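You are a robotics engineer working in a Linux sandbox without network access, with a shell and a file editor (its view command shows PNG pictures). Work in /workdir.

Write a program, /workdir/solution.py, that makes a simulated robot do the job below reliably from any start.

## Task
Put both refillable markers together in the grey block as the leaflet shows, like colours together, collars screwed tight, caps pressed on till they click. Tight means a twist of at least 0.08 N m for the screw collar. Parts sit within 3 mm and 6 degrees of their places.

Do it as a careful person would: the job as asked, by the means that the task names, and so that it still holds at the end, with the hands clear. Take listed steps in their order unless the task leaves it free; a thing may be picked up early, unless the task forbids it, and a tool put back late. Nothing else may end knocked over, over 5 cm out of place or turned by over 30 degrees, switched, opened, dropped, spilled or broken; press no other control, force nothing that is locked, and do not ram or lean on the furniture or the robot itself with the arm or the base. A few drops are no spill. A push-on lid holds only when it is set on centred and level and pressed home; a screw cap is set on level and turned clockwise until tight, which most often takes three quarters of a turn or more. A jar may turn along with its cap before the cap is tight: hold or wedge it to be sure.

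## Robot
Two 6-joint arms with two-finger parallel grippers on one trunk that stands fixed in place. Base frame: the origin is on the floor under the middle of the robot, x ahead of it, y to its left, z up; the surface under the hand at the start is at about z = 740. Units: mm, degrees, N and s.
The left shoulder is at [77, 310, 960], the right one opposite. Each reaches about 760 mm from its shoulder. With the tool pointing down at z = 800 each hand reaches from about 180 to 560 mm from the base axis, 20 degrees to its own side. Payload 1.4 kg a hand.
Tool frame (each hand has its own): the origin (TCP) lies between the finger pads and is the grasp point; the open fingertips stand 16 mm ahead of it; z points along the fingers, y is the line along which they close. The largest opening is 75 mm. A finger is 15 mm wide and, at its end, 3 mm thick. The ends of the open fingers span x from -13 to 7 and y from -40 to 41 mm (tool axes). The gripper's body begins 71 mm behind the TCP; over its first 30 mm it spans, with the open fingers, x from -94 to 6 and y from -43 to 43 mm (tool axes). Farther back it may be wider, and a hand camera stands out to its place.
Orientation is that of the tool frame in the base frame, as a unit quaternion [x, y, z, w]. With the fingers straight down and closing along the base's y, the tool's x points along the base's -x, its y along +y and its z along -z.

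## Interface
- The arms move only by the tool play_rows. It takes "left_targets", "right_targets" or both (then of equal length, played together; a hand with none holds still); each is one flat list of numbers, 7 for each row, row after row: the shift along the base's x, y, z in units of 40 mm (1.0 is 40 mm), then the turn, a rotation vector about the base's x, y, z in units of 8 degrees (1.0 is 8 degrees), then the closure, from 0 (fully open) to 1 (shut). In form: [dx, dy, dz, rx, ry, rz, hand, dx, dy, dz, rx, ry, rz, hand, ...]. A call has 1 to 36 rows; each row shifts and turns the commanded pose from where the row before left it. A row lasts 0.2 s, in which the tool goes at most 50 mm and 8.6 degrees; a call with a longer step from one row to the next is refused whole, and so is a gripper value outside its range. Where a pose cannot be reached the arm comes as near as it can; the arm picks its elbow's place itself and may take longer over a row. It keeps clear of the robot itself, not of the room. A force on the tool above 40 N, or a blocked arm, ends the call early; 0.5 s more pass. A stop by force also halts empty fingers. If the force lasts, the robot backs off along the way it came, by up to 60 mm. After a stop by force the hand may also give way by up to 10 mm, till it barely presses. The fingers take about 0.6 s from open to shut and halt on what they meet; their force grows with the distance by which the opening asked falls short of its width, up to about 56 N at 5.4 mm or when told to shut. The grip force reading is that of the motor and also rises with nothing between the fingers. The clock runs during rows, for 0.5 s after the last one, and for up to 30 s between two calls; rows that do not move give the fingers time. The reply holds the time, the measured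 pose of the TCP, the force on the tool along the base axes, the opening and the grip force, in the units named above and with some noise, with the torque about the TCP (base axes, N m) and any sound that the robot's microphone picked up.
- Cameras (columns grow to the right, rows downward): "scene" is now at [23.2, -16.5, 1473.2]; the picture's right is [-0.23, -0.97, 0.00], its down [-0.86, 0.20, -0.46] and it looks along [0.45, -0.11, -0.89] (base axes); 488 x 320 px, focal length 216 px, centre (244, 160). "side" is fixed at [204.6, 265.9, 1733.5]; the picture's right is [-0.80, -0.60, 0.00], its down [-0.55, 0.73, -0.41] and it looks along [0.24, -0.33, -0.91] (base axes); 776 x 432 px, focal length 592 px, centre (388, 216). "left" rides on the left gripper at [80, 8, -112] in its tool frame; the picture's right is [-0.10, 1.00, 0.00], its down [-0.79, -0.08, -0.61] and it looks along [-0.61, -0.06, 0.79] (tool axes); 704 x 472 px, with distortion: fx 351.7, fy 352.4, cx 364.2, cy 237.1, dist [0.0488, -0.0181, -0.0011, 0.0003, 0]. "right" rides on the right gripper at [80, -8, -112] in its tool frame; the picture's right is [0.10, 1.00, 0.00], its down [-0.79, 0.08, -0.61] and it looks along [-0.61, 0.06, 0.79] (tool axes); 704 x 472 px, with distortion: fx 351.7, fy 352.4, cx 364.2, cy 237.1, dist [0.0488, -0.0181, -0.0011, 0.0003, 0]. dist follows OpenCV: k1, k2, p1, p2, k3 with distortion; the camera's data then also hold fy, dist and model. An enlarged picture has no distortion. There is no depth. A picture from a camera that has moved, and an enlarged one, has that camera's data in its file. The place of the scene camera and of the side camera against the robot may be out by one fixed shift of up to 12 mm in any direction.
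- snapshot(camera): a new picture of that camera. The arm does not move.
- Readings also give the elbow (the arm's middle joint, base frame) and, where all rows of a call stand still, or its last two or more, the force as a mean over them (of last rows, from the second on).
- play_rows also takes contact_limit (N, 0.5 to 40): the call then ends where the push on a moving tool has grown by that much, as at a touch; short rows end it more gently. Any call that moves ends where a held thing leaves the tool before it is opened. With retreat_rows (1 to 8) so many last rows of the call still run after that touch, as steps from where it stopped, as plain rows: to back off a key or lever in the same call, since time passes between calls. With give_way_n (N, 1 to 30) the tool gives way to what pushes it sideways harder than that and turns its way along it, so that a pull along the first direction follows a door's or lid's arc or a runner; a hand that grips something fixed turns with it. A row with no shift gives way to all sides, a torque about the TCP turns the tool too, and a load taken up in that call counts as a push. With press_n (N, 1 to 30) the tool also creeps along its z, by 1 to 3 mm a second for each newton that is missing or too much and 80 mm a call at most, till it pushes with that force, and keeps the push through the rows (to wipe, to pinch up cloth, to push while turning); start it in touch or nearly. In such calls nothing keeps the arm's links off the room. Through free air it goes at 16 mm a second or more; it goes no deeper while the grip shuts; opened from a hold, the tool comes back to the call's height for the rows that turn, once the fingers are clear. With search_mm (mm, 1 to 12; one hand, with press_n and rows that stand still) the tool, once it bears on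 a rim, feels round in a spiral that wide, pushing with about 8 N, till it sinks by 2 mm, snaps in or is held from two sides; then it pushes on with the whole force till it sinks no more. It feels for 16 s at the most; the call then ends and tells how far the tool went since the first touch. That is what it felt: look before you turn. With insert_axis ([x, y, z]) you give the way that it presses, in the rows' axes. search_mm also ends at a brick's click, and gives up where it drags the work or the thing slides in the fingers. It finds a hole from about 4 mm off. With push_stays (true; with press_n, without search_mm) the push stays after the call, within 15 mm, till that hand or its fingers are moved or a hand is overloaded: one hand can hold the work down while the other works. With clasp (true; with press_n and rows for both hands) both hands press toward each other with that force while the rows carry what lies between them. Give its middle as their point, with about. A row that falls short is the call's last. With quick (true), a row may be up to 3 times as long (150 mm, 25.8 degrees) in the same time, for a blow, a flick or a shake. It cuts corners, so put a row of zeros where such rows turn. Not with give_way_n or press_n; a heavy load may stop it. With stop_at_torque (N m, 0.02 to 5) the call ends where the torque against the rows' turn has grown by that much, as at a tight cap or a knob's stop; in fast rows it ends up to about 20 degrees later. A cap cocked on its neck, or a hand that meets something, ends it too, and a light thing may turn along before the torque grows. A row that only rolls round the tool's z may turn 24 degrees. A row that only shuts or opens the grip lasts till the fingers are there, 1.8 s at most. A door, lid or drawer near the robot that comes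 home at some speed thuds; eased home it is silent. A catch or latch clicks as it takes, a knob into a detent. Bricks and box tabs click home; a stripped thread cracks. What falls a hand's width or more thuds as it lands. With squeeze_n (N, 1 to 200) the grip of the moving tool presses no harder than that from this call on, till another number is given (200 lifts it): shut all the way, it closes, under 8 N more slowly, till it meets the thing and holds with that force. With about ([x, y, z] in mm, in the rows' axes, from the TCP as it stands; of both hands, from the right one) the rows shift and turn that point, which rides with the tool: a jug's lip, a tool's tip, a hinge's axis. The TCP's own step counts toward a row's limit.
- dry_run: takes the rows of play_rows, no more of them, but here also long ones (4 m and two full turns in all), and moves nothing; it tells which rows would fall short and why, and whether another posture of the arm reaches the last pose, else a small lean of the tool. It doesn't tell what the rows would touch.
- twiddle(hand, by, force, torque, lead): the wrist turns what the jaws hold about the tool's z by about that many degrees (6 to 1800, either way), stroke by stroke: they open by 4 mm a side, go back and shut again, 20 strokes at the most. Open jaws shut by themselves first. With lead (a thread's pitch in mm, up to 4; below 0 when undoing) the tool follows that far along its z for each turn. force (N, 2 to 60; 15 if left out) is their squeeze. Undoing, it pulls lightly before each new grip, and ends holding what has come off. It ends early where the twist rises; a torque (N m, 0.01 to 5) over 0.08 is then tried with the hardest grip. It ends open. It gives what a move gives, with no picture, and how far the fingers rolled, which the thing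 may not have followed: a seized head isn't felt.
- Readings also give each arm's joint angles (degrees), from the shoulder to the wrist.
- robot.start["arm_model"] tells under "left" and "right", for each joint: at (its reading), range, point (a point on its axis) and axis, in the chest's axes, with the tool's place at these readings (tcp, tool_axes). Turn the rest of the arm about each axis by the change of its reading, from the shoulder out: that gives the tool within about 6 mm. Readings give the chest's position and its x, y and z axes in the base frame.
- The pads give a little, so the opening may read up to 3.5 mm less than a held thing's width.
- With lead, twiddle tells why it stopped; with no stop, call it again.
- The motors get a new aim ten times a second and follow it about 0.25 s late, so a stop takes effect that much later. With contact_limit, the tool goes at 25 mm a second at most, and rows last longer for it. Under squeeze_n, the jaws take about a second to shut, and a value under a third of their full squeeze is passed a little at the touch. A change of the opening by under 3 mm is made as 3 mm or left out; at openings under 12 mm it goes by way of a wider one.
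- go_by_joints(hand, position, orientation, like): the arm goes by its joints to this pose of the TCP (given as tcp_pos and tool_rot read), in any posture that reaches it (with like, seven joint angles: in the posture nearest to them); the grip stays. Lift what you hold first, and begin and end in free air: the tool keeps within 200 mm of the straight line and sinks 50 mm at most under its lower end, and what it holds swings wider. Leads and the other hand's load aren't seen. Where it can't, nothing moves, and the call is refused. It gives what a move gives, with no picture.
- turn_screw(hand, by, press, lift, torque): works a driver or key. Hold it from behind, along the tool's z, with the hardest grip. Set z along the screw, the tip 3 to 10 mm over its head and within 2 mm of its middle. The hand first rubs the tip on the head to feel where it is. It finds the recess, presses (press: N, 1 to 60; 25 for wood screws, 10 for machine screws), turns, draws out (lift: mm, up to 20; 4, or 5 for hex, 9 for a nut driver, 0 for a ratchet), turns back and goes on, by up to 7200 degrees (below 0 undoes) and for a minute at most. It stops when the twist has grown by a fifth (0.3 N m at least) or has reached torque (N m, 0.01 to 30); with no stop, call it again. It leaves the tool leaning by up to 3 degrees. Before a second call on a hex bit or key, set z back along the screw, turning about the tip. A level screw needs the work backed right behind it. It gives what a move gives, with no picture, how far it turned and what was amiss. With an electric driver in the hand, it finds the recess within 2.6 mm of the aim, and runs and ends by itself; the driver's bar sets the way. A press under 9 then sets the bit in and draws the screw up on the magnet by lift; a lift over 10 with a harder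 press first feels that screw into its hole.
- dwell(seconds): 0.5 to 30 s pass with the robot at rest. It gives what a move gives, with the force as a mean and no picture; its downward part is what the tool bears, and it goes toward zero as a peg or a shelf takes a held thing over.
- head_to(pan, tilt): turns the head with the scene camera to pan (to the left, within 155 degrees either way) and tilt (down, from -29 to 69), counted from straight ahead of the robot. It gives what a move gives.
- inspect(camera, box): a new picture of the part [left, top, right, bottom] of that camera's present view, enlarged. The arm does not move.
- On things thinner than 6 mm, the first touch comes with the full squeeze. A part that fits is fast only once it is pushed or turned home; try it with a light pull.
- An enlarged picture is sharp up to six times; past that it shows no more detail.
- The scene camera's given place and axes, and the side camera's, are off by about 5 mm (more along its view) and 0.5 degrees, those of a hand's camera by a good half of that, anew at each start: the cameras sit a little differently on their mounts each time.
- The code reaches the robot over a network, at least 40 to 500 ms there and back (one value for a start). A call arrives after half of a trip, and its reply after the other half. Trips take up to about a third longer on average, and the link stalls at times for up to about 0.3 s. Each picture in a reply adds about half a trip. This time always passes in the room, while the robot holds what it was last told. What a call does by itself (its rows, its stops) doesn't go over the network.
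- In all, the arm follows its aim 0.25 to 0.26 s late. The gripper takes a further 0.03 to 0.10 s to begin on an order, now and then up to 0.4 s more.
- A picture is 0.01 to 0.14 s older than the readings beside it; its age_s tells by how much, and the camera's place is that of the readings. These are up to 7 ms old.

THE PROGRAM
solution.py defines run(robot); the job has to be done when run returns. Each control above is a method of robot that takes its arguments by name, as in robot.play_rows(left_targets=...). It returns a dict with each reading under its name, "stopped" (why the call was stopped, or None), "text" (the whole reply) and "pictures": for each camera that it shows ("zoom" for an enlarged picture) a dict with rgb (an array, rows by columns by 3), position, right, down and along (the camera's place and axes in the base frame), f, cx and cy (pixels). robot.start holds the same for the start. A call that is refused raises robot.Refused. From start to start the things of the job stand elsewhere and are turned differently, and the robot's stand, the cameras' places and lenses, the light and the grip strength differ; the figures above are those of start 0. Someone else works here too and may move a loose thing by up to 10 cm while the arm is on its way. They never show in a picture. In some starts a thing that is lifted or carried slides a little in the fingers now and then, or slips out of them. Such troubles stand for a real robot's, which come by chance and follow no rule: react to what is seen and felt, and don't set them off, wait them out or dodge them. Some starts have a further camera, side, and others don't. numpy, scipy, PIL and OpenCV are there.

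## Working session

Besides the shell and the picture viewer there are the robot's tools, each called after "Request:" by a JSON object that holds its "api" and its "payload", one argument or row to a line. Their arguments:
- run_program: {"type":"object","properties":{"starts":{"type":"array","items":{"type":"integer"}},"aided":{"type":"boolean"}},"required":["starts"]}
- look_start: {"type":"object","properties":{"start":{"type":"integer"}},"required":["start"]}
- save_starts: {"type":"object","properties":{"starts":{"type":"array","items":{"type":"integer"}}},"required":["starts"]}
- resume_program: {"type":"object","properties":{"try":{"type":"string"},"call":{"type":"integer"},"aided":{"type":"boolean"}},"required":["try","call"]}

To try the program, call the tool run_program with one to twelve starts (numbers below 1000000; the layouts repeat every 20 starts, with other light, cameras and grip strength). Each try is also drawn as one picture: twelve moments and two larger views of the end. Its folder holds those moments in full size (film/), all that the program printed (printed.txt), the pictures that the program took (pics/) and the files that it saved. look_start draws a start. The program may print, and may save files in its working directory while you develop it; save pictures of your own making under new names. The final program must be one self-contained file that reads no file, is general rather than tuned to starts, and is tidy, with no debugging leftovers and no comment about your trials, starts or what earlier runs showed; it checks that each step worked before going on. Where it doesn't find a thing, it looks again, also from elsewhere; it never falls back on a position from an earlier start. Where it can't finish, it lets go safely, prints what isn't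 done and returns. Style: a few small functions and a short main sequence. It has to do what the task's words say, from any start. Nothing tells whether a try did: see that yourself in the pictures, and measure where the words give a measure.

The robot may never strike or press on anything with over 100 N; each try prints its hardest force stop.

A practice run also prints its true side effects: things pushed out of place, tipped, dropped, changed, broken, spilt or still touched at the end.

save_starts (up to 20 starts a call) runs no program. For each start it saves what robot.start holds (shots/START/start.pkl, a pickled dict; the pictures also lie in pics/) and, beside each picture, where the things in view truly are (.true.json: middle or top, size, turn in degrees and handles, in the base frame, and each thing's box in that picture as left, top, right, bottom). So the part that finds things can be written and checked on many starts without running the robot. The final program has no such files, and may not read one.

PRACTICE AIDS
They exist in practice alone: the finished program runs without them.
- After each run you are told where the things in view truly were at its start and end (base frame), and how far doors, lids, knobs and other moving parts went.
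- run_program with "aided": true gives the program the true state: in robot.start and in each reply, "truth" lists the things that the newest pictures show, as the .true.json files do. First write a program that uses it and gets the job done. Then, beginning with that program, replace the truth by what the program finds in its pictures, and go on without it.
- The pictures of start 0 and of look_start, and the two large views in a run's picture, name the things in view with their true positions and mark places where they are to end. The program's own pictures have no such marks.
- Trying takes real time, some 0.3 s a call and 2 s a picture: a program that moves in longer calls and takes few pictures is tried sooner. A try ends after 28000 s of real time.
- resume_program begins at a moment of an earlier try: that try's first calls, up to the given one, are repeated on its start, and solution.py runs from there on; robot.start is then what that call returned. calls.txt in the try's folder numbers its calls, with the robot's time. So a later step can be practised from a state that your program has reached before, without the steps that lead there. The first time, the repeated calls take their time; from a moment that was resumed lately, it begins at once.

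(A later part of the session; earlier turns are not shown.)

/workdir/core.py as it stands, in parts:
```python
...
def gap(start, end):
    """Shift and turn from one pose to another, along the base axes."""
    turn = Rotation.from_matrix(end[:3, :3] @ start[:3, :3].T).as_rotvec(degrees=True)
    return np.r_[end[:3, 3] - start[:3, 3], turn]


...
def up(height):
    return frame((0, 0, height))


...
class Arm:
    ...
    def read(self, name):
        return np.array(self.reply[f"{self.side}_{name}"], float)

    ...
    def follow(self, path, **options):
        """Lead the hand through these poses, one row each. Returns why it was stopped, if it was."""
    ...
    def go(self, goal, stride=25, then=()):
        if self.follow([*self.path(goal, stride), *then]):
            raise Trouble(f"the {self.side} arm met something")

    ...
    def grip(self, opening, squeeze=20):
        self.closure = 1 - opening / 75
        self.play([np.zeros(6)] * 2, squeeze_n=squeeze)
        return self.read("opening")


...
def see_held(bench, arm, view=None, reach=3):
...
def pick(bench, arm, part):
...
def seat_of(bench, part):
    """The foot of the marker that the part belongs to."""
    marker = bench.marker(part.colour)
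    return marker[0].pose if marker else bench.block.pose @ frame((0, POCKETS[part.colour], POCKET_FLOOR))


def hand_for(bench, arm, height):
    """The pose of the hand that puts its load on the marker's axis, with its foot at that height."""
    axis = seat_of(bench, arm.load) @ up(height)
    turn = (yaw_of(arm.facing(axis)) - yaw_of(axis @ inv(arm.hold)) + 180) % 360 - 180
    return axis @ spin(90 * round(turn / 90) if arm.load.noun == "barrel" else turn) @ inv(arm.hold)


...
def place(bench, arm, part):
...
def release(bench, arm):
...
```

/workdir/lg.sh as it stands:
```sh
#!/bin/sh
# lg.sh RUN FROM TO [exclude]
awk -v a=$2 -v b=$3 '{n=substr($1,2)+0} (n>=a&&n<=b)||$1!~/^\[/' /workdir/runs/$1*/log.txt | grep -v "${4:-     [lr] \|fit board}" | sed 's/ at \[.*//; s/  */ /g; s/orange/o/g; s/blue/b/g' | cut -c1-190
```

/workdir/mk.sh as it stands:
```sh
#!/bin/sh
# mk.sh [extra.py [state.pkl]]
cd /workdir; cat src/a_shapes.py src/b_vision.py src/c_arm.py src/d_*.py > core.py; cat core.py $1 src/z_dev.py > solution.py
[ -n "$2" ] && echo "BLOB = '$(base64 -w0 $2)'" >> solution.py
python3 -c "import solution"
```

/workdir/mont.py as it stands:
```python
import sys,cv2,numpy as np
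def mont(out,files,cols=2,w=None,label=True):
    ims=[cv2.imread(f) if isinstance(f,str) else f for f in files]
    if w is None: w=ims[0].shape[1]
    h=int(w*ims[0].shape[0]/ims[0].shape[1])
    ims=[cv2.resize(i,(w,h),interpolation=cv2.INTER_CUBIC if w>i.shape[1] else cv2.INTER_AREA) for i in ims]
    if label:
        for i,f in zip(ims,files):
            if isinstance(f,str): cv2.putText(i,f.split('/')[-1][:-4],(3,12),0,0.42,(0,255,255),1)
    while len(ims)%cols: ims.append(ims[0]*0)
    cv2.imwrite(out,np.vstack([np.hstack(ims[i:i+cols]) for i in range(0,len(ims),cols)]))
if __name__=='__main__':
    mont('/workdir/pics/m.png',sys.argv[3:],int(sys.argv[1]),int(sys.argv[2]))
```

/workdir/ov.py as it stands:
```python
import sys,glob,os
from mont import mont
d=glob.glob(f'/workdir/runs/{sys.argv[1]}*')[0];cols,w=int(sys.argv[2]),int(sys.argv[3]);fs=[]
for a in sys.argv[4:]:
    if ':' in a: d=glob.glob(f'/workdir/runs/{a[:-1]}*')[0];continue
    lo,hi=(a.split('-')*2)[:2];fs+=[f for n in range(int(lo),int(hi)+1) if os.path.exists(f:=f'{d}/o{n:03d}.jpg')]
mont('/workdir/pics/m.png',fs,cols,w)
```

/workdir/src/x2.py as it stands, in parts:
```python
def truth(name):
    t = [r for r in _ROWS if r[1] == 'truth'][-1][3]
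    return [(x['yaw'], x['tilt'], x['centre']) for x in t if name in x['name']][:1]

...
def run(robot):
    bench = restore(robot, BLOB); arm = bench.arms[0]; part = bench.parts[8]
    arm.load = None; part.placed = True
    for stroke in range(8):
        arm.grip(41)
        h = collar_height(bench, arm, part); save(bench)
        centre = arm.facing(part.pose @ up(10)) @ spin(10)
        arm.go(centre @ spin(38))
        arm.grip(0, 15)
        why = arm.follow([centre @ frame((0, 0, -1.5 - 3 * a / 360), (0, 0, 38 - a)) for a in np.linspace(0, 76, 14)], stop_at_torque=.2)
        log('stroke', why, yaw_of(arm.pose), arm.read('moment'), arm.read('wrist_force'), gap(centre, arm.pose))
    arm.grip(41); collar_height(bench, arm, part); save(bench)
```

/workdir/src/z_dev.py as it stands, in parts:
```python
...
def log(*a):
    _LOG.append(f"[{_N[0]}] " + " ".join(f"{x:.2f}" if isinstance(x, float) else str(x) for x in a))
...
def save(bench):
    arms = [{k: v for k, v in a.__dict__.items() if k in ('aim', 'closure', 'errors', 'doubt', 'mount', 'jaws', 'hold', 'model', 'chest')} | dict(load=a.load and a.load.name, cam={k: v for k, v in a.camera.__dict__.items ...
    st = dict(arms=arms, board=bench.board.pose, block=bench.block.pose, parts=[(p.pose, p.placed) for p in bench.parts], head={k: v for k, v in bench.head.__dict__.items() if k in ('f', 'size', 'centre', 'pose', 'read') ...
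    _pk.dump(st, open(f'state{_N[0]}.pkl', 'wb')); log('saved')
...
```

Request:
{"api": "resume_program", "payload": {
  "try": "016_start25",
  "call": 206,
  "aided": true
}}

```text
start 25: the program ran to its end; ended at 450 s after 42 calls; force stops 0; side effects: none; picture: runs/017_start25/film.png
truly, at the start (base frame, mm): marker barrel middle [610.0, 135.0, 792.0], turned -90.0 degrees; mixing ball middle [470.0, 230.0, 760.0], turned -90.0 degrees; paint valve middle [470.0, 130.0, 765.0], turned -90.0 degrees; foam ring middle [535.0, 205.0, 755.0], turned -90.0 degrees; felt nib middle [470.0, 180.0, 767.0], turned -90.0 degrees; marker barrel middle [610.0, -135.0, 792.0], turned -90.0 degrees; mixing ball middle [470.0, -230.0, 760.0], turned -90.0 degrees; paint valve middle [470.0, -130.0, 765.0], turned -90.0 degrees; foam ring middle [535.0, -205.0, 755.0], turned -90.0 degrees; felt nib middle [470.0, -180.0, 767.0], turned -90.0 degrees; screw collar middle [537.0, 135.0, 771.0], turned -90.0 degrees; marker cap middle [610.0, 210.0, 782.0], turned -90.0 degrees; screw collar middle [537.0, -135.0, 771.0], turned -90.0 degrees; marker cap middle [610.0, -210.0, 782.0], turned -90.0 degrees; filling block middle [540.0, 0.0, 762.0], turned -90.0 degrees; marker ware board middle [540.0, 0.0, 749.0], turned -90.0 degrees
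truly, at the end (base frame, mm): marker barrel middle [540.0, 45.0, 801.0], turned -91.0 degrees; felt nib middle [470.0, 180.0, 767.0], turned -90.0 degrees; marker barrel middle [610.0, -135.0, 792.0], turned -90.0 degrees; mixing ball middle [470.0, -230.0, 760.0], turned -90.0 degrees; paint valve middle [470.0, -130.0, 765.0], turned -90.0 degrees; foam ring middle [535.0, -205.0, 755.0], turned -90.0 degrees; felt nib middle [470.0, -180.0, 767.0], turned -90.0 degrees; screw collar middle [540.0, 45.0, 850.0], turned -100.0 degrees; marker cap middle [610.0, 210.0, 782.0], turned -90.0 degrees; screw collar middle [537.0, -135.0, 771.0], turned -90.0 degrees; marker cap middle [610.0, -210.0, 782.0], turned -90.0 degrees; filling block middle [540.0, 0.0, 762.0], turned -90.0 degrees; marker ware board middle [540.0, 0.0, 749.0], turned -90.0 degrees; marker leaflet middle [798.0, -84.0, 873.0], turned -97.0 degrees
```

```bash
cd /workdir; ./lg.sh 017 0 999 "fit \|     l [2-9] \|l 13\|saved"| sed 's/l 14 .*torque.: 0.2}//' | cut -c1-250
```

```text
[208] collar [ 0.1 -0.08 73.36 0.75 0.31 -8.85] barrel [-0.27 -1.12 0.15 -0.72 -0.19 0. ] [(-49.0, 0, [540.0, 45.0, 854.0])]
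[211]  t 370.20 F [-6.0, 1.9, 0.2] M [-0.02, -0.02, 0.03] op 27.30 10.80 
[211] stroke None -65.98 [-0.02 -0.02 0.03] [-6. 1.9 0.2] [ -1.09 -2.68 -0.87 0.08 -0.42 -37.73]
[213] collar [ 0.09 -0.07 72.73 0.84 0.35 -8.85] barrel [-0.26 -1.73 -0.06 -0.8 -0.25 0. ] [(-124.0, 0, [540.0, 45.0, 853.0])]
[216]  t 382.70 F [-7.5, 1.8, 0.1] M [-0.03, -0.07, 0.05] op 26.40 11.30 
[216] stroke None -65.98 [-0.03 -0.07 0.05] [-7.5 1.8 0.1] [ -0.69 -1.88 -1.94 0.08 -0.42 -37.68]
[218] collar [ 0.11 -0.08 72.07 0.86 0.38 -8.85] barrel [-0.26 -2.21 0.1 -0.75 -0.21 0. ] [(160.0, 0, [540.0, 45.0, 852.0])]
[221]  t 394.80 F [-7.3, 2.8, -0.2] M [0.02, -0.02, 0.08] op 27.00 14.00 
[221] stroke None -65.92 [ 0.02 -0.02 0.08] [-7.3 2.8 -0.2] [ -1.13 -1.58 -1.47 0.39 -0.11 -37.57]
[223] collar [ 0.09 -0.05 71.5 0.73 0.31 -8.85] barrel [-0.17 -1.75 0.04 -0.71 -0.18 0. ] [(86.0, 0, [540.0, 45.0, 852.0])]
[226]  t 407.10 F [2.3, -0.9, -0.4] M [0.03, 0.0, 0.07] op 26.40 12.40 
[226] stroke None -65.75 [0.03 0. 0.07] [ 2.3 -0.9 -0.4] [ -0.3 -2.04 -0.75 0.34 -0.18 -37.45]
[228] collar [ 0.14 -0.17 70.81 0.7 0.3 -8.85] barrel [-0.14 -1.53 -0.06 -0.76 -0.21 0. ] [(11.0, 0, [540.0, 45.0, 851.0])]
[231]  t 418.90 F [-5.8, 1.8, -0.2] M [-0.01, -0.03, 0.07] op 27.30 14.20 
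[231] stroke None -66.10 [-0.01 -0.03 0.07] [-5.8 1.8 -0.2] [ -1.62 -1.54 -1.65 0.64 -0.32 -37.81]
[233] collar [-0.13 0.35 70.33 0.91 0.56 -8.85] barrel [ 0.28 -1.47 0.38 -0.92 -0.33 0. ] [(-64.0, 0, [540.0, 45.0, 850.0])]
[236]  t 431.50 F [2.7, -1.7, 1.9] M [0.02, 0.05, 0.0] op 27.00 10.80 stopped in row 9 (left hand): the torque grew by the amount as
[236] stroke stopped in row 9 (left hand): the torque grew by the amount asked; the commanded pose is now the measured one -32.22 [0.02 0.05 0. ] [ 2.7 -1.7 1.9] [-0.72 -0.85 -1.69 0.2 0.17 
[238] collar [ 0.46 -0.29 69.96 0.19 0.31 -8.86] barrel [ 0.11 -0.72 -0.03 -0.17 -0.2 0. ] [(-100.0, 0, [540.0, 45.0, 850.0])]
[241]  t 440.50 F [-3.4, 1.7, 0.8] M [-0.01, -0.04, 0.0] op 26.70 13.30 stopped in row 4 (left hand): the torque grew by the amount 
[241] stroke stopped in row 4 (left hand): the torque grew by the amount asked; the commanded pose is now the measured one -0.27 [-0.01 -0.04 0. ] [-3.4 1.7 0.8] [ 1.95 1.64 -0.67 -0.19 -0.9
[243] collar [ 0.76 -0.04 69.74 -0.02 -0.32 -8.85] barrel [-2.31 1.29 0.6 0.26 0.5 0. ] [(-100.0, 0, [540.0, 45.0, 850.0])]
[246]  t 448.10 F [-2.3, 2.1, 0.3] M [0.01, -0.04, 0.02] op 26.70 13.80 stopped in row 4 (left hand): the torque grew by the amount 
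[246] stroke stopped in row 4 (left hand): the torque grew by the amount asked; the commanded pose is now the measured one 0.67 [ 0.01 -0.04 0.02] [-2.3 2.1 0.3] [ 1.94 0.46 0.31 -0.1 -0.47 
[248] collar [ 0.62 -0.05 69.78 0.01 -0.38 -8.85] barrel [-1.97 1.62 0.78 0.24 0.57 0. ] [(-100.0, 0, [540.0, 45.0, 850.0])]
```

```bash
cd /workdir && grep -h "^\[236\]  " runs/017_start25/log.txt | cut -c150-; python3 - <<'E'
s=open('/workdir/src/x2.py').read()
s=s.replace("; save(bench)\n        centre","\n        centre").replace("    arm.grip(41); collar_height","        if why: break\n    arm.grip(41); collar_height")
s+='''    arm.go(up(45) @ arm.pose); part.pose = seat_of(bench, part) @ up(70)
    for part in (bench.parts[10], bench.parts[12]):
        pick(bench, arm, part); place(bench, arm, part); save(bench)
        goal = hand_for(bench, arm, part.kind.seat)
        for d in ((2, 4) if part.noun == 'nib' else (2, 4, 6, 9, 12, 15)):
            arm.follow([up(-d) @ goal] * 2); see_held(bench, arm)
            log("down", part.name, gap(seat_of(bench, part), part.pose), truth(part.noun))
            if 'click' in arm.reply['text']: break
        release(bench, arm); log(truth(part.noun))
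'''
open('/workdir/src/x2.py','w').write(s)
E
./mk.sh src/x2.py runs/016_start25/state206.pkl
```

```text
in row 9 (left hand): the torque grew by the amount asked; the commanded pose is now the measured one ['stopped in row 9 (left hand): the torque grew by the amount asked; the commanded pose is now the measured one']
```

Request:
{"api": "resume_program", "payload": {
  "try": "016_start25",
  "call": 206,
  "aided": true
}}

```text
start 25: the program ran to its end; ended at 451 s after 44 calls; force stops 0; side effects: pen nib0 is still touched; picture: runs/018_start25/film.png
truly, at the start (base frame, mm): marker barrel middle [610.0, 135.0, 792.0], turned -90.0 degrees; mixing ball middle [470.0, 230.0, 760.0], turned -90.0 degrees; paint valve middle [470.0, 130.0, 765.0], turned -90.0 degrees; foam ring middle [535.0, 205.0, 755.0], turned -90.0 degrees; felt nib middle [470.0, 180.0, 767.0], turned -90.0 degrees; marker barrel middle [610.0, -135.0, 792.0], turned -90.0 degrees; mixing ball middle [470.0, -230.0, 760.0], turned -90.0 degrees; paint valve middle [470.0, -130.0, 765.0], turned -90.0 degrees; foam ring middle [535.0, -205.0, 755.0], turned -90.0 degrees; felt nib middle [470.0, -180.0, 767.0], turned -90.0 degrees; screw collar middle [537.0, 135.0, 771.0], turned -90.0 degrees; marker cap middle [610.0, 210.0, 782.0], turned -90.0 degrees; screw collar middle [537.0, -135.0, 771.0], turned -90.0 degrees; marker cap middle [610.0, -210.0, 782.0], turned -90.0 degrees; filling block middle [540.0, 0.0, 762.0], turned -90.0 degrees; marker ware board middle [540.0, 0.0, 749.0], turned -90.0 degrees
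truly, at the end (base frame, mm): marker barrel middle [540.0, 45.0, 801.0], turned -91.0 degrees; felt nib middle [470.0, 180.0, 780.0], turned -90.0 degrees; marker barrel middle [610.0, -135.0, 792.0], turned -90.0 degrees; mixing ball middle [470.0, -230.0, 760.0], turned -90.0 degrees; paint valve middle [470.0, -130.0, 765.0], turned -90.0 degrees; foam ring middle [535.0, -205.0, 755.0], turned -90.0 degrees; felt nib middle [470.0, -180.0, 767.0], turned -90.0 degrees; screw collar middle [540.0, 45.0, 850.0], turned -101.0 degrees; marker cap middle [610.0, 210.0, 782.0], turned -90.0 degrees; screw collar middle [537.0, -135.0, 771.0], turned -90.0 degrees; marker cap middle [610.0, -210.0, 782.0], turned -90.0 degrees; filling block middle [540.0, 0.0, 762.0], turned -90.0 degrees; marker ware board middle [540.0, 0.0, 749.0], turned -90.0 degrees; marker leaflet middle [798.0, -84.0, 873.0], turned -97.0 degrees
Traceback (most recent call last):
  File "solution.py", line 825, in run
    try: _run(_Robot(robot))
         ~~~~^^^^^^^^^^^^^^^
  File "solution.py", line 778, in run
    pick(bench, arm, part); place(bench, arm, part); save(bench)
    ~~~~^^^^^^^^^^^^^^^^^^
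  File "solution.py", line 658, in pick
    raise Trouble(f"the {part.name} is not in the fingers")
<run_path>.Trouble: the orange nib is not in the fingers
```

```bash
cd /workdir; ./lg.sh 018 238 999 "fit board\|fit o_barrel\|     l [3-9] \|saved"| sed 's/l \([0-9]*\) \[[^]]*\]/l \1/' | cut -c1-170
```

```text
[238] fit o_barrel q 0.92 d [-0.38 -0.56 -0.2 0.74 0.15 -0. ]
[238] fit o_collar q 0.89 d [ 0.26 -1.02 -0.57 -0.09 -0.07 -0. ]
[238] collar [ 0.63 -0.39 69.87 0.07 0.15 -8.85] barrel [-0.74 -1.04 0.14 -0.06 -0.09 0. ] [(-101.0, 0, [540.0, 45.0, 850.0])]
[239] l 2 t 433.80 F [-1.1, 1.0, -1.9] M [-0.02, -0.01, -0.01] op 40.90 0.10 
[240] l 1 t 435.40 F [0.0, 1.2, -0.7] M [-0.01, -0.01, 0.02] op 29.10 0.00 
[243] l 12 t 441.90 F [-3.4, 0.8, 0.4] M [-0.03, 0.0, 0.01] op 29.10 0.10 
[244] fit o_nib q 0.99 d [-3.17 -2.94 -0.21 0.02 -0.01 0. ]
[244] pick o nib [ -0.49 -3.08 -27.3 ]
[246] fit o_nib q 0.95 d [-0.19 -0.42 -0.26 0.03 -0.01 0. ]
[246] pick o nib [-0.28 0.25 -0.29]
[247] l 2 {'squeeze_n': 8} t 448.50 F [0.5, -0.6, 0.7] M [-0.02, 0.01, 0.01] op 9.00 17.60 
[248] fit o_nib q 0.44 d [-1.54 -0.24 0.33 -1.76 5.72 0. ]
[248] hold [-1.17 0.01 -0.45 0.04 0.34 26.26]
[250] fit o_nib q 0.44 d [ 5.01 -0.35 -1.49 -0.41 -7.56 -0. ]
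[250] hold [-1.17 0.01 -0.45 0.04 0.34 26.26]
[250] Traceback (most recent call last):
 File "solution.py", line 825, in run
 try: _run(_Robot(robot))
 ~~~~^^^^^^^^^^^^^^^
 File "solution.py", line 778, in run
 pick(bench, arm, part); place(bench, arm, part); save(bench)
 ~~~~^^^^^^^^^^^^^^^^^^
 File "solution.py", line 658, in pick
 raise Trouble(f"the {part.name} is not in the fingers")
<run_path>.Trouble: the o nib is not in the fingers
```

```bash
cd /workdir && python3 ov.py 018 2 704 241 246-250; ./lg.sh 018 241 243 xx | head -5
```

```text
[241] l 7 [-63.8 138.4 -0.5 -0.3 -0.1 7.1] t 437.80 F [4.1, -1.4, 0.3] M [0.03, 0.01, 0.04] op 29.10 0.10 
[242] fit board+ q 0.99 d [ 0.67 -0.61 -0.11 0.16 -0.06 0.15]
[242] fit board+ q 0.99 d [-0.03 -0.17 -0.02 -0.03 0. 0. ]
[243] l 12 [ -0.6 0.7 -91.7 0.1 0. -0. ] t 441.90 F [-3.4, 0.8, 0.4] M [-0.03, 0.0, 0.01] op 29.10 0.10 
 File "solution.py", line 825, in run
```

View /workdir/pics/m.png

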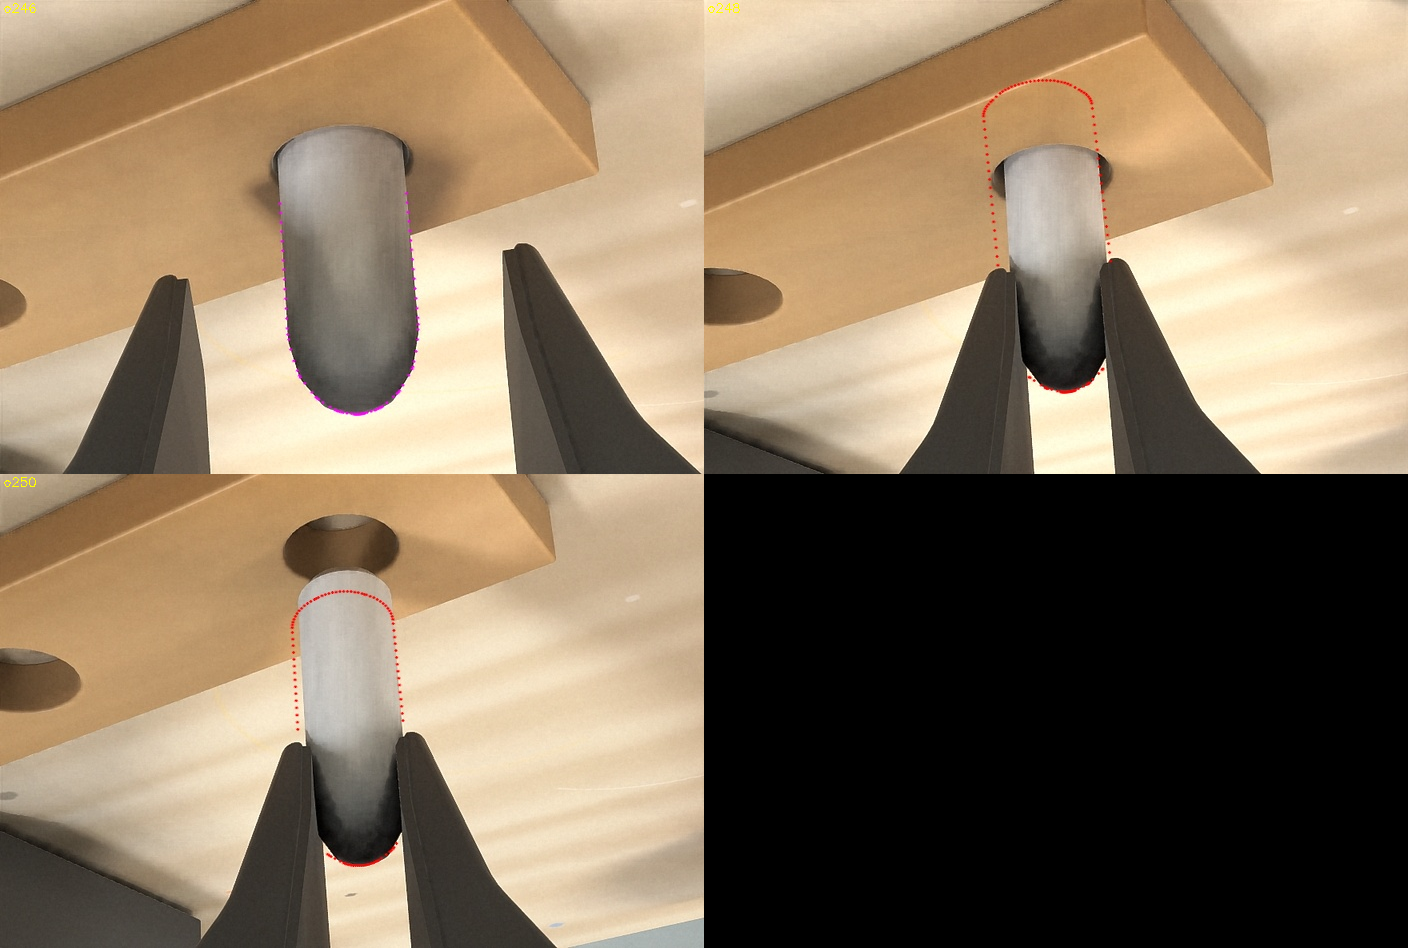

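```bash
cd /workdir && cat mk.sh && cat src/a_shapes.py && cat src/b_vision.py
```

```text
#!/bin/sh
# mk.sh [extra.py [state.pkl]]
cd /workdir; cat src/a_shapes.py src/b_vision.py src/c_arm.py src/d_*.py > core.py; cat core.py $1 src/z_dev.py > solution.py
[ -n "$2" ] && echo "BLOB = '$(base64 -w0 $2)'" >> solution.py
python3 -c "import solution"
"""Put two refillable markers together in the filling block, in the leaflet's order.

Everything is found by laying the outlines of known shapes on the edges in the pictures.
The head camera finds board, block and parts. Each hand's camera then tells where that hand
truly is, how a part sits in its fingers, and how far the part is from its seat.
Units are mm, degrees and N. A pose is a 4 x 4 matrix; a part's origin is the middle of its foot.
"""
from collections import namedtuple
from itertools import product

import cv2
import numpy as np
from numpy.linalg import inv, norm, solve
from scipy.spatial import ConvexHull
from scipy.spatial.transform import Rotation


class Trouble(Exception):
    """A step did not work."""


# ---------------------------------------------------------------- poses

def frame(place=(0, 0, 0), turn=(0, 0, 0)):
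    pose = np.eye(4)
    pose[:3, :3] = cv2.Rodrigues(np.radians(np.array(turn, float)))[0]
    pose[:3, 3] = place
    return pose


def apply(pose, points):
    return np.asarray(points, float) @ pose[:3, :3].T + pose[:3, 3]


def gap(start, end):
    """Shift and turn from one pose to another, along the base axes."""
    turn = Rotation.from_matrix(end[:3, :3] @ start[:3, :3].T).as_rotvec(degrees=True)
    return np.r_[end[:3, 3] - start[:3, 3], turn]


def moved(pose, step):
    """The pose after a shift and a turn about its own origin, along the base axes."""
    return frame(pose[:3, 3] + step[:3], step[3:]) @ frame(-pose[:3, 3]) @ pose


def up(height):
    return frame((0, 0, height))


def spin(angle):
    return frame(turn=(0, 0, angle))


def yaw_of(pose):
    return np.degrees(np.arctan2(-pose[0, 1], pose[1, 1]))


def tilt_of(pose):
    return np.degrees(np.arccos(np.clip(pose[2, 2], -1, 1)))


def upright(pose, yaw=None):
    return frame(pose[:3, 3], (0, 0, yaw_of(pose) if yaw is None else yaw))


# ---------------------------------------------------------------- shapes

def line(a, b, step):
    """Points along an edge, with their tangents."""
    count = max(2, int(norm(b - a) / step))
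    return a + (np.arange(count)[:, None] + .5) / count * (b - a), np.tile((b - a) / norm(b - a), (count, 1))


class Rim:
    """A level rectangle that shows as an edge and hides nothing."""

    def __init__(self, centre, half_x, half_y, step):
        corners = centre + np.array([(1, 1, 0), (1, -1, 0), (-1, -1, 0), (-1, 1, 0)]) * (half_x, half_y, 0.)
        self.sides = [line(corners[i - 1], corners[i], step) for i in range(4)]

    def edges(self, eye):
        return self.sides

    def hides(self, points, eye, grow):
        return np.zeros(len(points), bool)


class Hull:
    """A convex solid, given by its corners."""

    def __init__(self, corners, step):
        self.hull, self.step = ConvexHull(list(corners)), step

    def edges(self, eye):
        hull = self.hull
        facing = hull.equations @ np.r_[eye, 1] > 0
        return [line(*hull.points[np.delete(hull.simplices[face], side)], self.step)
                for face, side in np.argwhere(facing[:, None] & ~facing[hull.neighbors])]

    def hides(self, points, eye, grow):
        normals, offsets = self.hull.equations[:, :3].T, self.hull.equations[:, 3]
        rate = (eye - points) @ normals + 1e-9
        crossing = (grow - offsets - points @ normals) / rate
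        return np.where(rate < 0, crossing, 0).max(1, initial=0) < np.where(rate > 0, crossing, 1).min(1, initial=1)


class Lathe:
    """A solid of revolution: its profile and the circles that show on it, as (radius, height)."""

    def __init__(self, profile, circles=()):
        self.r, self.z = np.array([(0, profile[0][1]), *profile, (0, profile[-1][1])], float).T
        self.circles = circles

    def edges(self, eye):
        def at(radius, angle, height):
            angle = angle + np.arctan2(eye[1], eye[0])
            return np.stack([radius * np.cos(angle), radius * np.sin(angle), height + 0 * angle], -1)

        r, z, dr, dz = self.r, self.z, np.diff(self.r), np.diff(self.z)
        around = np.linspace(0, 2 * np.pi, 72, endpoint=False)
        swing, level = np.hypot(*eye[:2]) * dz, r[:-1] * dz + dr * (eye[2] - z[:-1])
        facing = swing[:, None] * np.cos(around) > level[:, None]
        arcs = [(radius, around, height) for radius, height in self.circles]
        arcs += [(r[i], around[facing[i - 1] != facing[i]], z[i])
                 for i in range(1, len(dr)) if dr[i - 1] * dz[i] > dz[i - 1] * dr[i]]
        flanks = [line(at(r[i], angle, z[i]), at(r[i + 1], angle, z[i + 1]), 1.)
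                  for i in np.flatnonzero(abs(level) < swing)
                  for angle in np.arccos(level[i] / swing[i]) * np.array([-1, 1])]
        return flanks + [(at(*arc), at(1, arc[1] + np.pi / 2, 0)) for arc in arcs]

    def hides(self, points, eye, grow):
        ray = eye - points + 1e-9
        nearest = -(points * ray)[:, :2].sum(1) / (ray[:, :2] ** 2).sum(1)
        hidden = np.zeros(len(points), bool)
        for i in np.flatnonzero(np.diff(self.z) > .3):
            ends = np.sort(((self.z[i:i + 2] + (-grow, grow))[:, None] - points[:, 2]) / ray[:, 2], 0)
            along = np.clip(nearest, np.maximum(ends[0], 0), ends[1])
            x, y, z = (points + along[:, None] * ray).T
            hidden |= (along >= 0) & (along < 1) & (np.hypot(x, y) < np.interp(z, self.z[i:i + 2], self.r[i:i + 2]) + grow)
        return hidden


class Thing:
    """Some solids at a pose."""

    def __init__(self, name, solids, pose=None):
        self.name, self.solids, self.pose = name, solids, pose

    def hides(self, points, eye, grow):
        back = inv(self.pose)
        return np.any([solid.hides(apply(back, points), apply(back, eye), grow) for solid in self.solids], 0)

    def edges(self, eye, others=()):
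        """Edge points that the eye sees, with their tangents."""
        local = apply(inv(self.pose), eye)
        points, tangents = map(np.vstack, zip(*[edge for solid in self.solids for edge in solid.edges(local)]))
        points, tangents = apply(self.pose, points), tangents @ self.pose[:3, :3].T
        seen = ~self.hides(points, eye, -.08)
        for other in others:
            if other is not self:
                seen &= ~other.hides(points, eye, .7)
        return points[seen], tangents[seen]


FINGERTIP = [(16, -2.6, 1.3, 2.5), (15.5, -3.3, .15, 3), (-1.7, -18.8, .15, 6), (-11, -28.2, .3, 7.7)]
SHANK = [(-9.5, -28, .3, 7.5), (-33, -52, 2.5, 18), (-71, -90, 6, 34), (-100, -90, 6, 34)]


def finger_pair(sections, opening):
    """A piece of both fingers in the tool frame. A section is (z, least x, inner y, outer y)."""
    return [Hull([(x, side * (opening / 2 + y), z) for z, far, *faces in sections for x in (far, 7.5) for y in faces], .6)
            for side in (1, -1)]


# ---------------------------------------------------------------- the kit

TABLE_Z = 740
BOARD_SIZE = np.array([230, 540, 10])
BOARD = [Rim((0, 0, 0), 115, 270, 8)]
POCKETS = {"orange": 45, "blue": -45}
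POCKET_FLOOR, BLOCK_TOP = 9, 24
BLOCK = [Hull(product((-34.9, 34.9), (-84.9, 84.9), (2, BLOCK_TOP)), 3),
         *[Rim((0, y, BLOCK_TOP), 16.7, 16.7, 2) for y in POCKETS.values()]]

THREAD = [(radius, 72.5 + 3 * turn + rise) for turn in range(4) for radius, rise in ((10, -1.4), (11, 0))]
BARREL = [Hull(product((-15.7, 15.7), (-15.7, 15.7), (.3, 15.7)), 1.5),
          Lathe([(16, 16), (16, 69), (15, 70), (10, 70), *THREAD, (10.25, 84)], [(16.1, 24), (16.1, 61), (9.15, 84)])]
BALL = [Lathe([(6 * np.sin(a), 6 - 6 * np.cos(a)) for a in np.linspace(.15, 3, 11)])]
BALL_CUP = [Lathe([(8, -4), (8, 1.8), (7.7, 2.15)], [(8, 1.8)])]
VALVE = [Lathe([(6.5, 0), (7.75, 1.2), (7.75, 18), (10.5, 18), (10.5, 20), (7, 20), (7, 29.8), (5.8, 31)], [(10.5, 20), (5.8, 31)])]
RING = [Lathe([(10.1, 0), (10.5, .4), (10.5, 9.6), (10.1, 10)])]
COLLAR = [Lathe([(13.75, 0), (13.75, 29), (9.25, 33), (9.25, 42)], [(9.25, 42), (7.35, 42)])]
NIB = [Lathe([(5, 0), (6, 1), (6, 25), (5.75, 27), (5.2, 29), (3.95, 31), (2.5, 32.3), (1, 33)])]
CAP = [Lathe([(16.75, 0), (16.75, 63), (15, 65)], [(15, 65)])]


# ---------------------------------------------------------------- pictures

class View:
    """A picture without distortion, with the pose that its camera is believed to have."""

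    def __init__(self, picture, pose=None):
        self.rgb, self.f = picture["rgb"], picture["f"]
        self.size = np.array(self.rgb.shape[1::-1])
        self.centre = np.array([picture["cx"], picture["cy"]]) - .5
        if "dist" in picture:
            lens = np.array([[self.f, 0, self.centre[0]], [0, picture["fy"], self.centre[1]], [0, 0, 1]])
            ideal = np.array([[self.f, 0, self.centre[0]], [0, self.f, self.centre[1]], [0, 0, 1]])
            self.rgb = cv2.undistort(self.rgb, lens, np.array(picture["dist"]), None, ideal)
        self.light = cv2.GaussianBlur(np.float32(255 * (self.rgb / 255) ** 1.5), (0, 0), 1.)
        self.read = frame(picture["position"])
        axes = np.array([picture[axis] for axis in ("right", "down", "along")]).T
        self.read[:3, :3] = Rotation.from_matrix(axes).as_matrix()
        self.pose = self.read if pose is None else pose

    def project(self, points):
        local = apply(inv(self.pose), points)
        return self.centre + self.f * local[..., :2] / np.maximum(local[..., 2:], 1)

    def box(self, points):
        """The part of this view to enlarge so that it shows these points."""
        pixels = np.clip(self.project(points), 0, self.size)
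        size = self.size * max(1 / 6, *np.ptp(pixels, axis=0) / self.size)
        corner = np.clip((pixels.min(0) + pixels.max(0) - size) / 2, 0, self.size - size)
        return [int(edge) for edge in (*corner, *(corner + size))]

    def outline(self, things, others=(), margin=5):
        """The things' edge points in view, their pixels and the edges' normals there."""
        points, tangents = map(np.vstack, zip(*[thing.edges(self.pose[:3, 3], others) for thing in things]))
        pixels = self.project(points)
        along = self.project(points + .01 * tangents) - pixels
        normals = along[:, ::-1] * (1, -1) / (norm(along, axis=1, keepdims=True) + 1e-12)
        inside = np.all((pixels > margin) & (pixels < self.size - 1 - margin), 1)
        return points[inside], pixels[inside], normals[inside]

    def edge_field(self, blur):
        """For each pixel, how clear an edge it lies on, as a vector at twice the angle of the edge's normal."""
        dx, dy = (cv2.Sobel(self.light, cv2.CV_32F, *order) / 4 for order in ((1, 0), (0, 1)))
        field = np.dstack([(dx * dx - dy * dy).sum(2), (2 * dx * dy).sum(2)])
        field = cv2.GaussianBlur(field / ((dx * dx + dy * dy).sum(2) + 300)[..., None], (0, 0), blur)
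        field[[0, -1]] = field[:, [0, -1]] = 0
        return field

    def nearest_edges(self, pixels, normals, reach):
        """For each point: how far along its normal the best edge lies, and how clear it is (0 to 1)."""
        across = pixels[:, None] + np.arange(-reach - 2, reach + 3)[:, None] * normals[:, None]
        along = (normals[:, ::-1] * (1, -1))[:, None]
        colours = np.mean([sample(self.light, across + k * along) for k in (-1.5, 0, 1.5)], 0)
        strength = norm(colours[:, 2:] - colours[:, :-2], axis=2)
        middle = strength[:, 1:-1]
        peak = (middle >= strength[:, :-2]) & (middle > strength[:, 2:])
        best = (peak * middle / (middle + 25) * np.exp(-.7 * np.linspace(-1, 1, 2 * reach + 1) ** 2)).argmax(1)
        rows = np.arange(len(pixels))
        a, b, c = (strength[rows, best + k] for k in range(3))
        fraction = np.clip(.5 * (a - c) / np.minimum(a - 2 * b + c, -1e-6), -.5, .5)
        return best - reach + fraction, peak[rows, best] * b ** 2 / (b ** 2 + 60)

    def colours(self, points):
        """The name of the colour that shows at each point."""
        pixels = np.clip(np.rint(self.project(points)), 0, self.size - 1).astype(int)
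        r, g, b = cv2.blur(self.rgb, (5, 5))[pixels[:, 1], pixels[:, 0]].T + 5.
        tests = [(r > 1.35 * g) & (r > 1.7 * b), (b > 1.35 * r) & (b > r + 35), (g > 1.25 * r) & (g > 1.15 * b),
                 g < .55 * np.percentile(self.rgb[..., 1], 75)]
        return np.select(tests, ["orange", "blue", "green", "dark"], "pale")


def sample(image, pixels):
    return cv2.remap(image, np.float32(pixels), None, cv2.INTER_LINEAR, borderMode=cv2.BORDER_REPLICATE)


def scores(field, outlines, normals):
    """How well each of some outlines, all with these normals, lies on edges."""
    angle = 2 * np.arctan2(normals[:, 1], normals[:, 0])
    found = sample(field, outlines)
    return (found[..., 0] @ np.cos(angle) + found[..., 1] @ np.sin(angle)) / len(normals)


def rough_fit(view, points, normals, motion, spread, reach):
    """The pixels of an outline under the best of many likely motions, each tried at every shift within reach."""
    stride = 1 + reach / 12
    field, some = view.edge_field(.6 * stride + .5), slice(None, None, 1 + len(points) // 160)
    shifts = np.mgrid[-reach:reach + .1:stride, -reach:reach + .1:stride].reshape(2, -1).T[:, None]
    best = -1, None
    for draw in (np.zeros(6), *np.random.default_rng(0).normal(0, 1.2, (60, 6))):
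        pixels = view.project(apply(motion(draw * spread), points))
        pixels -= (pixels - view.project(points)).mean(0)
        found = scores(field, pixels[some] + shifts, normals[some]) * (1 - .004 * draw @ draw)
        if found.max() > best[0]:
            best = found.max(), pixels + shifts[found.argmax()]
    return best[1]


def fit(view, things, others, pivot, spread, reach):
    """Find the rigid motion that lays the things' outlines on the picture's edges.

    spread is how far they may have shifted and turned in the pivot's axes, reach how many
    pixels to search. Returns the motion and the share of the outline that then lies on edges.
    """
    def motion(x):
        return pivot @ frame(x[:3], x[3:]) @ inv(pivot)

    x, stiffness = np.zeros(6), 1 / np.square(spread)
    others = [other for other in others if other not in things]
    for window in (None, 9, 7, 5, 3, 2, 2):
        trial = [Thing(thing.name, thing.solids, motion(x) @ thing.pose) for thing in things]
        points, pixels, normals = view.outline(trial, others + trial)
        if len(points) < 15:
            return np.eye(4), 0.
        if window:
            offsets, clarity = view.nearest_edges(pixels, normals, window)
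        else:
            offsets, clarity = ((rough_fit(view, points, normals, motion, spread, reach) - pixels) * normals).sum(1), 1.
        points = apply(inv(motion(x)), points)
        slopes = np.stack([((view.project(apply(motion(x + d), points)) - pixels) * normals).sum(1) / .01
                           for d in .01 * np.eye(6)], 1)
        step = np.zeros(6)
        for scale in (1, .6, .4, .3, .3):
            weighted = slopes.T * clarity / (1 + ((offsets - slopes @ step) / (scale * (window or 1000))) ** 2) ** 2
            step = solve(weighted @ slopes + np.diag(stiffness), weighted @ offsets - stiffness * x)
        x += step
    return motion(x), np.mean((clarity > .3) & (abs(offsets - slopes @ step) < 1.2))


def search(view, thing, centre, span, step, yaws=(0,), colour=None, others=()):
    """Slide a thing over a level area; return the best score of its outline and the pose there."""
    places = apply(centre, np.mgrid[-span[0]:span[0] + .1:step, -span[1]:span[1] + .1:step, 0:1].reshape(3, -1).T)
    if colour:
        name, height = colour
        places = places[view.colours(places + (0, 0, height)) == name]
    for other in others:
        places = places[~other.hides(places + (0, 0, 8), view.pose[:3, 3], 1)]
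    field, best = view.edge_field(.3), (0., centre)
    for yaw in yaws:
        pose = centre @ spin(yaw)
        points, _, normals = view.outline([Thing(thing.name, thing.solids, pose)], margin=-np.inf)
        points, normals = points[::1 + len(points) // 90], normals[::1 + len(points) // 90]
        for first in range(0, len(places), 2000):
            shifts = places[first:first + 2000] - centre[:3, 3]
            found = scores(field, view.project(points + shifts[:, None]), normals)
            if found.max() > best[0]:
                best = found.max(), frame(shifts[found.argmax()]) @ pose
    return best
```

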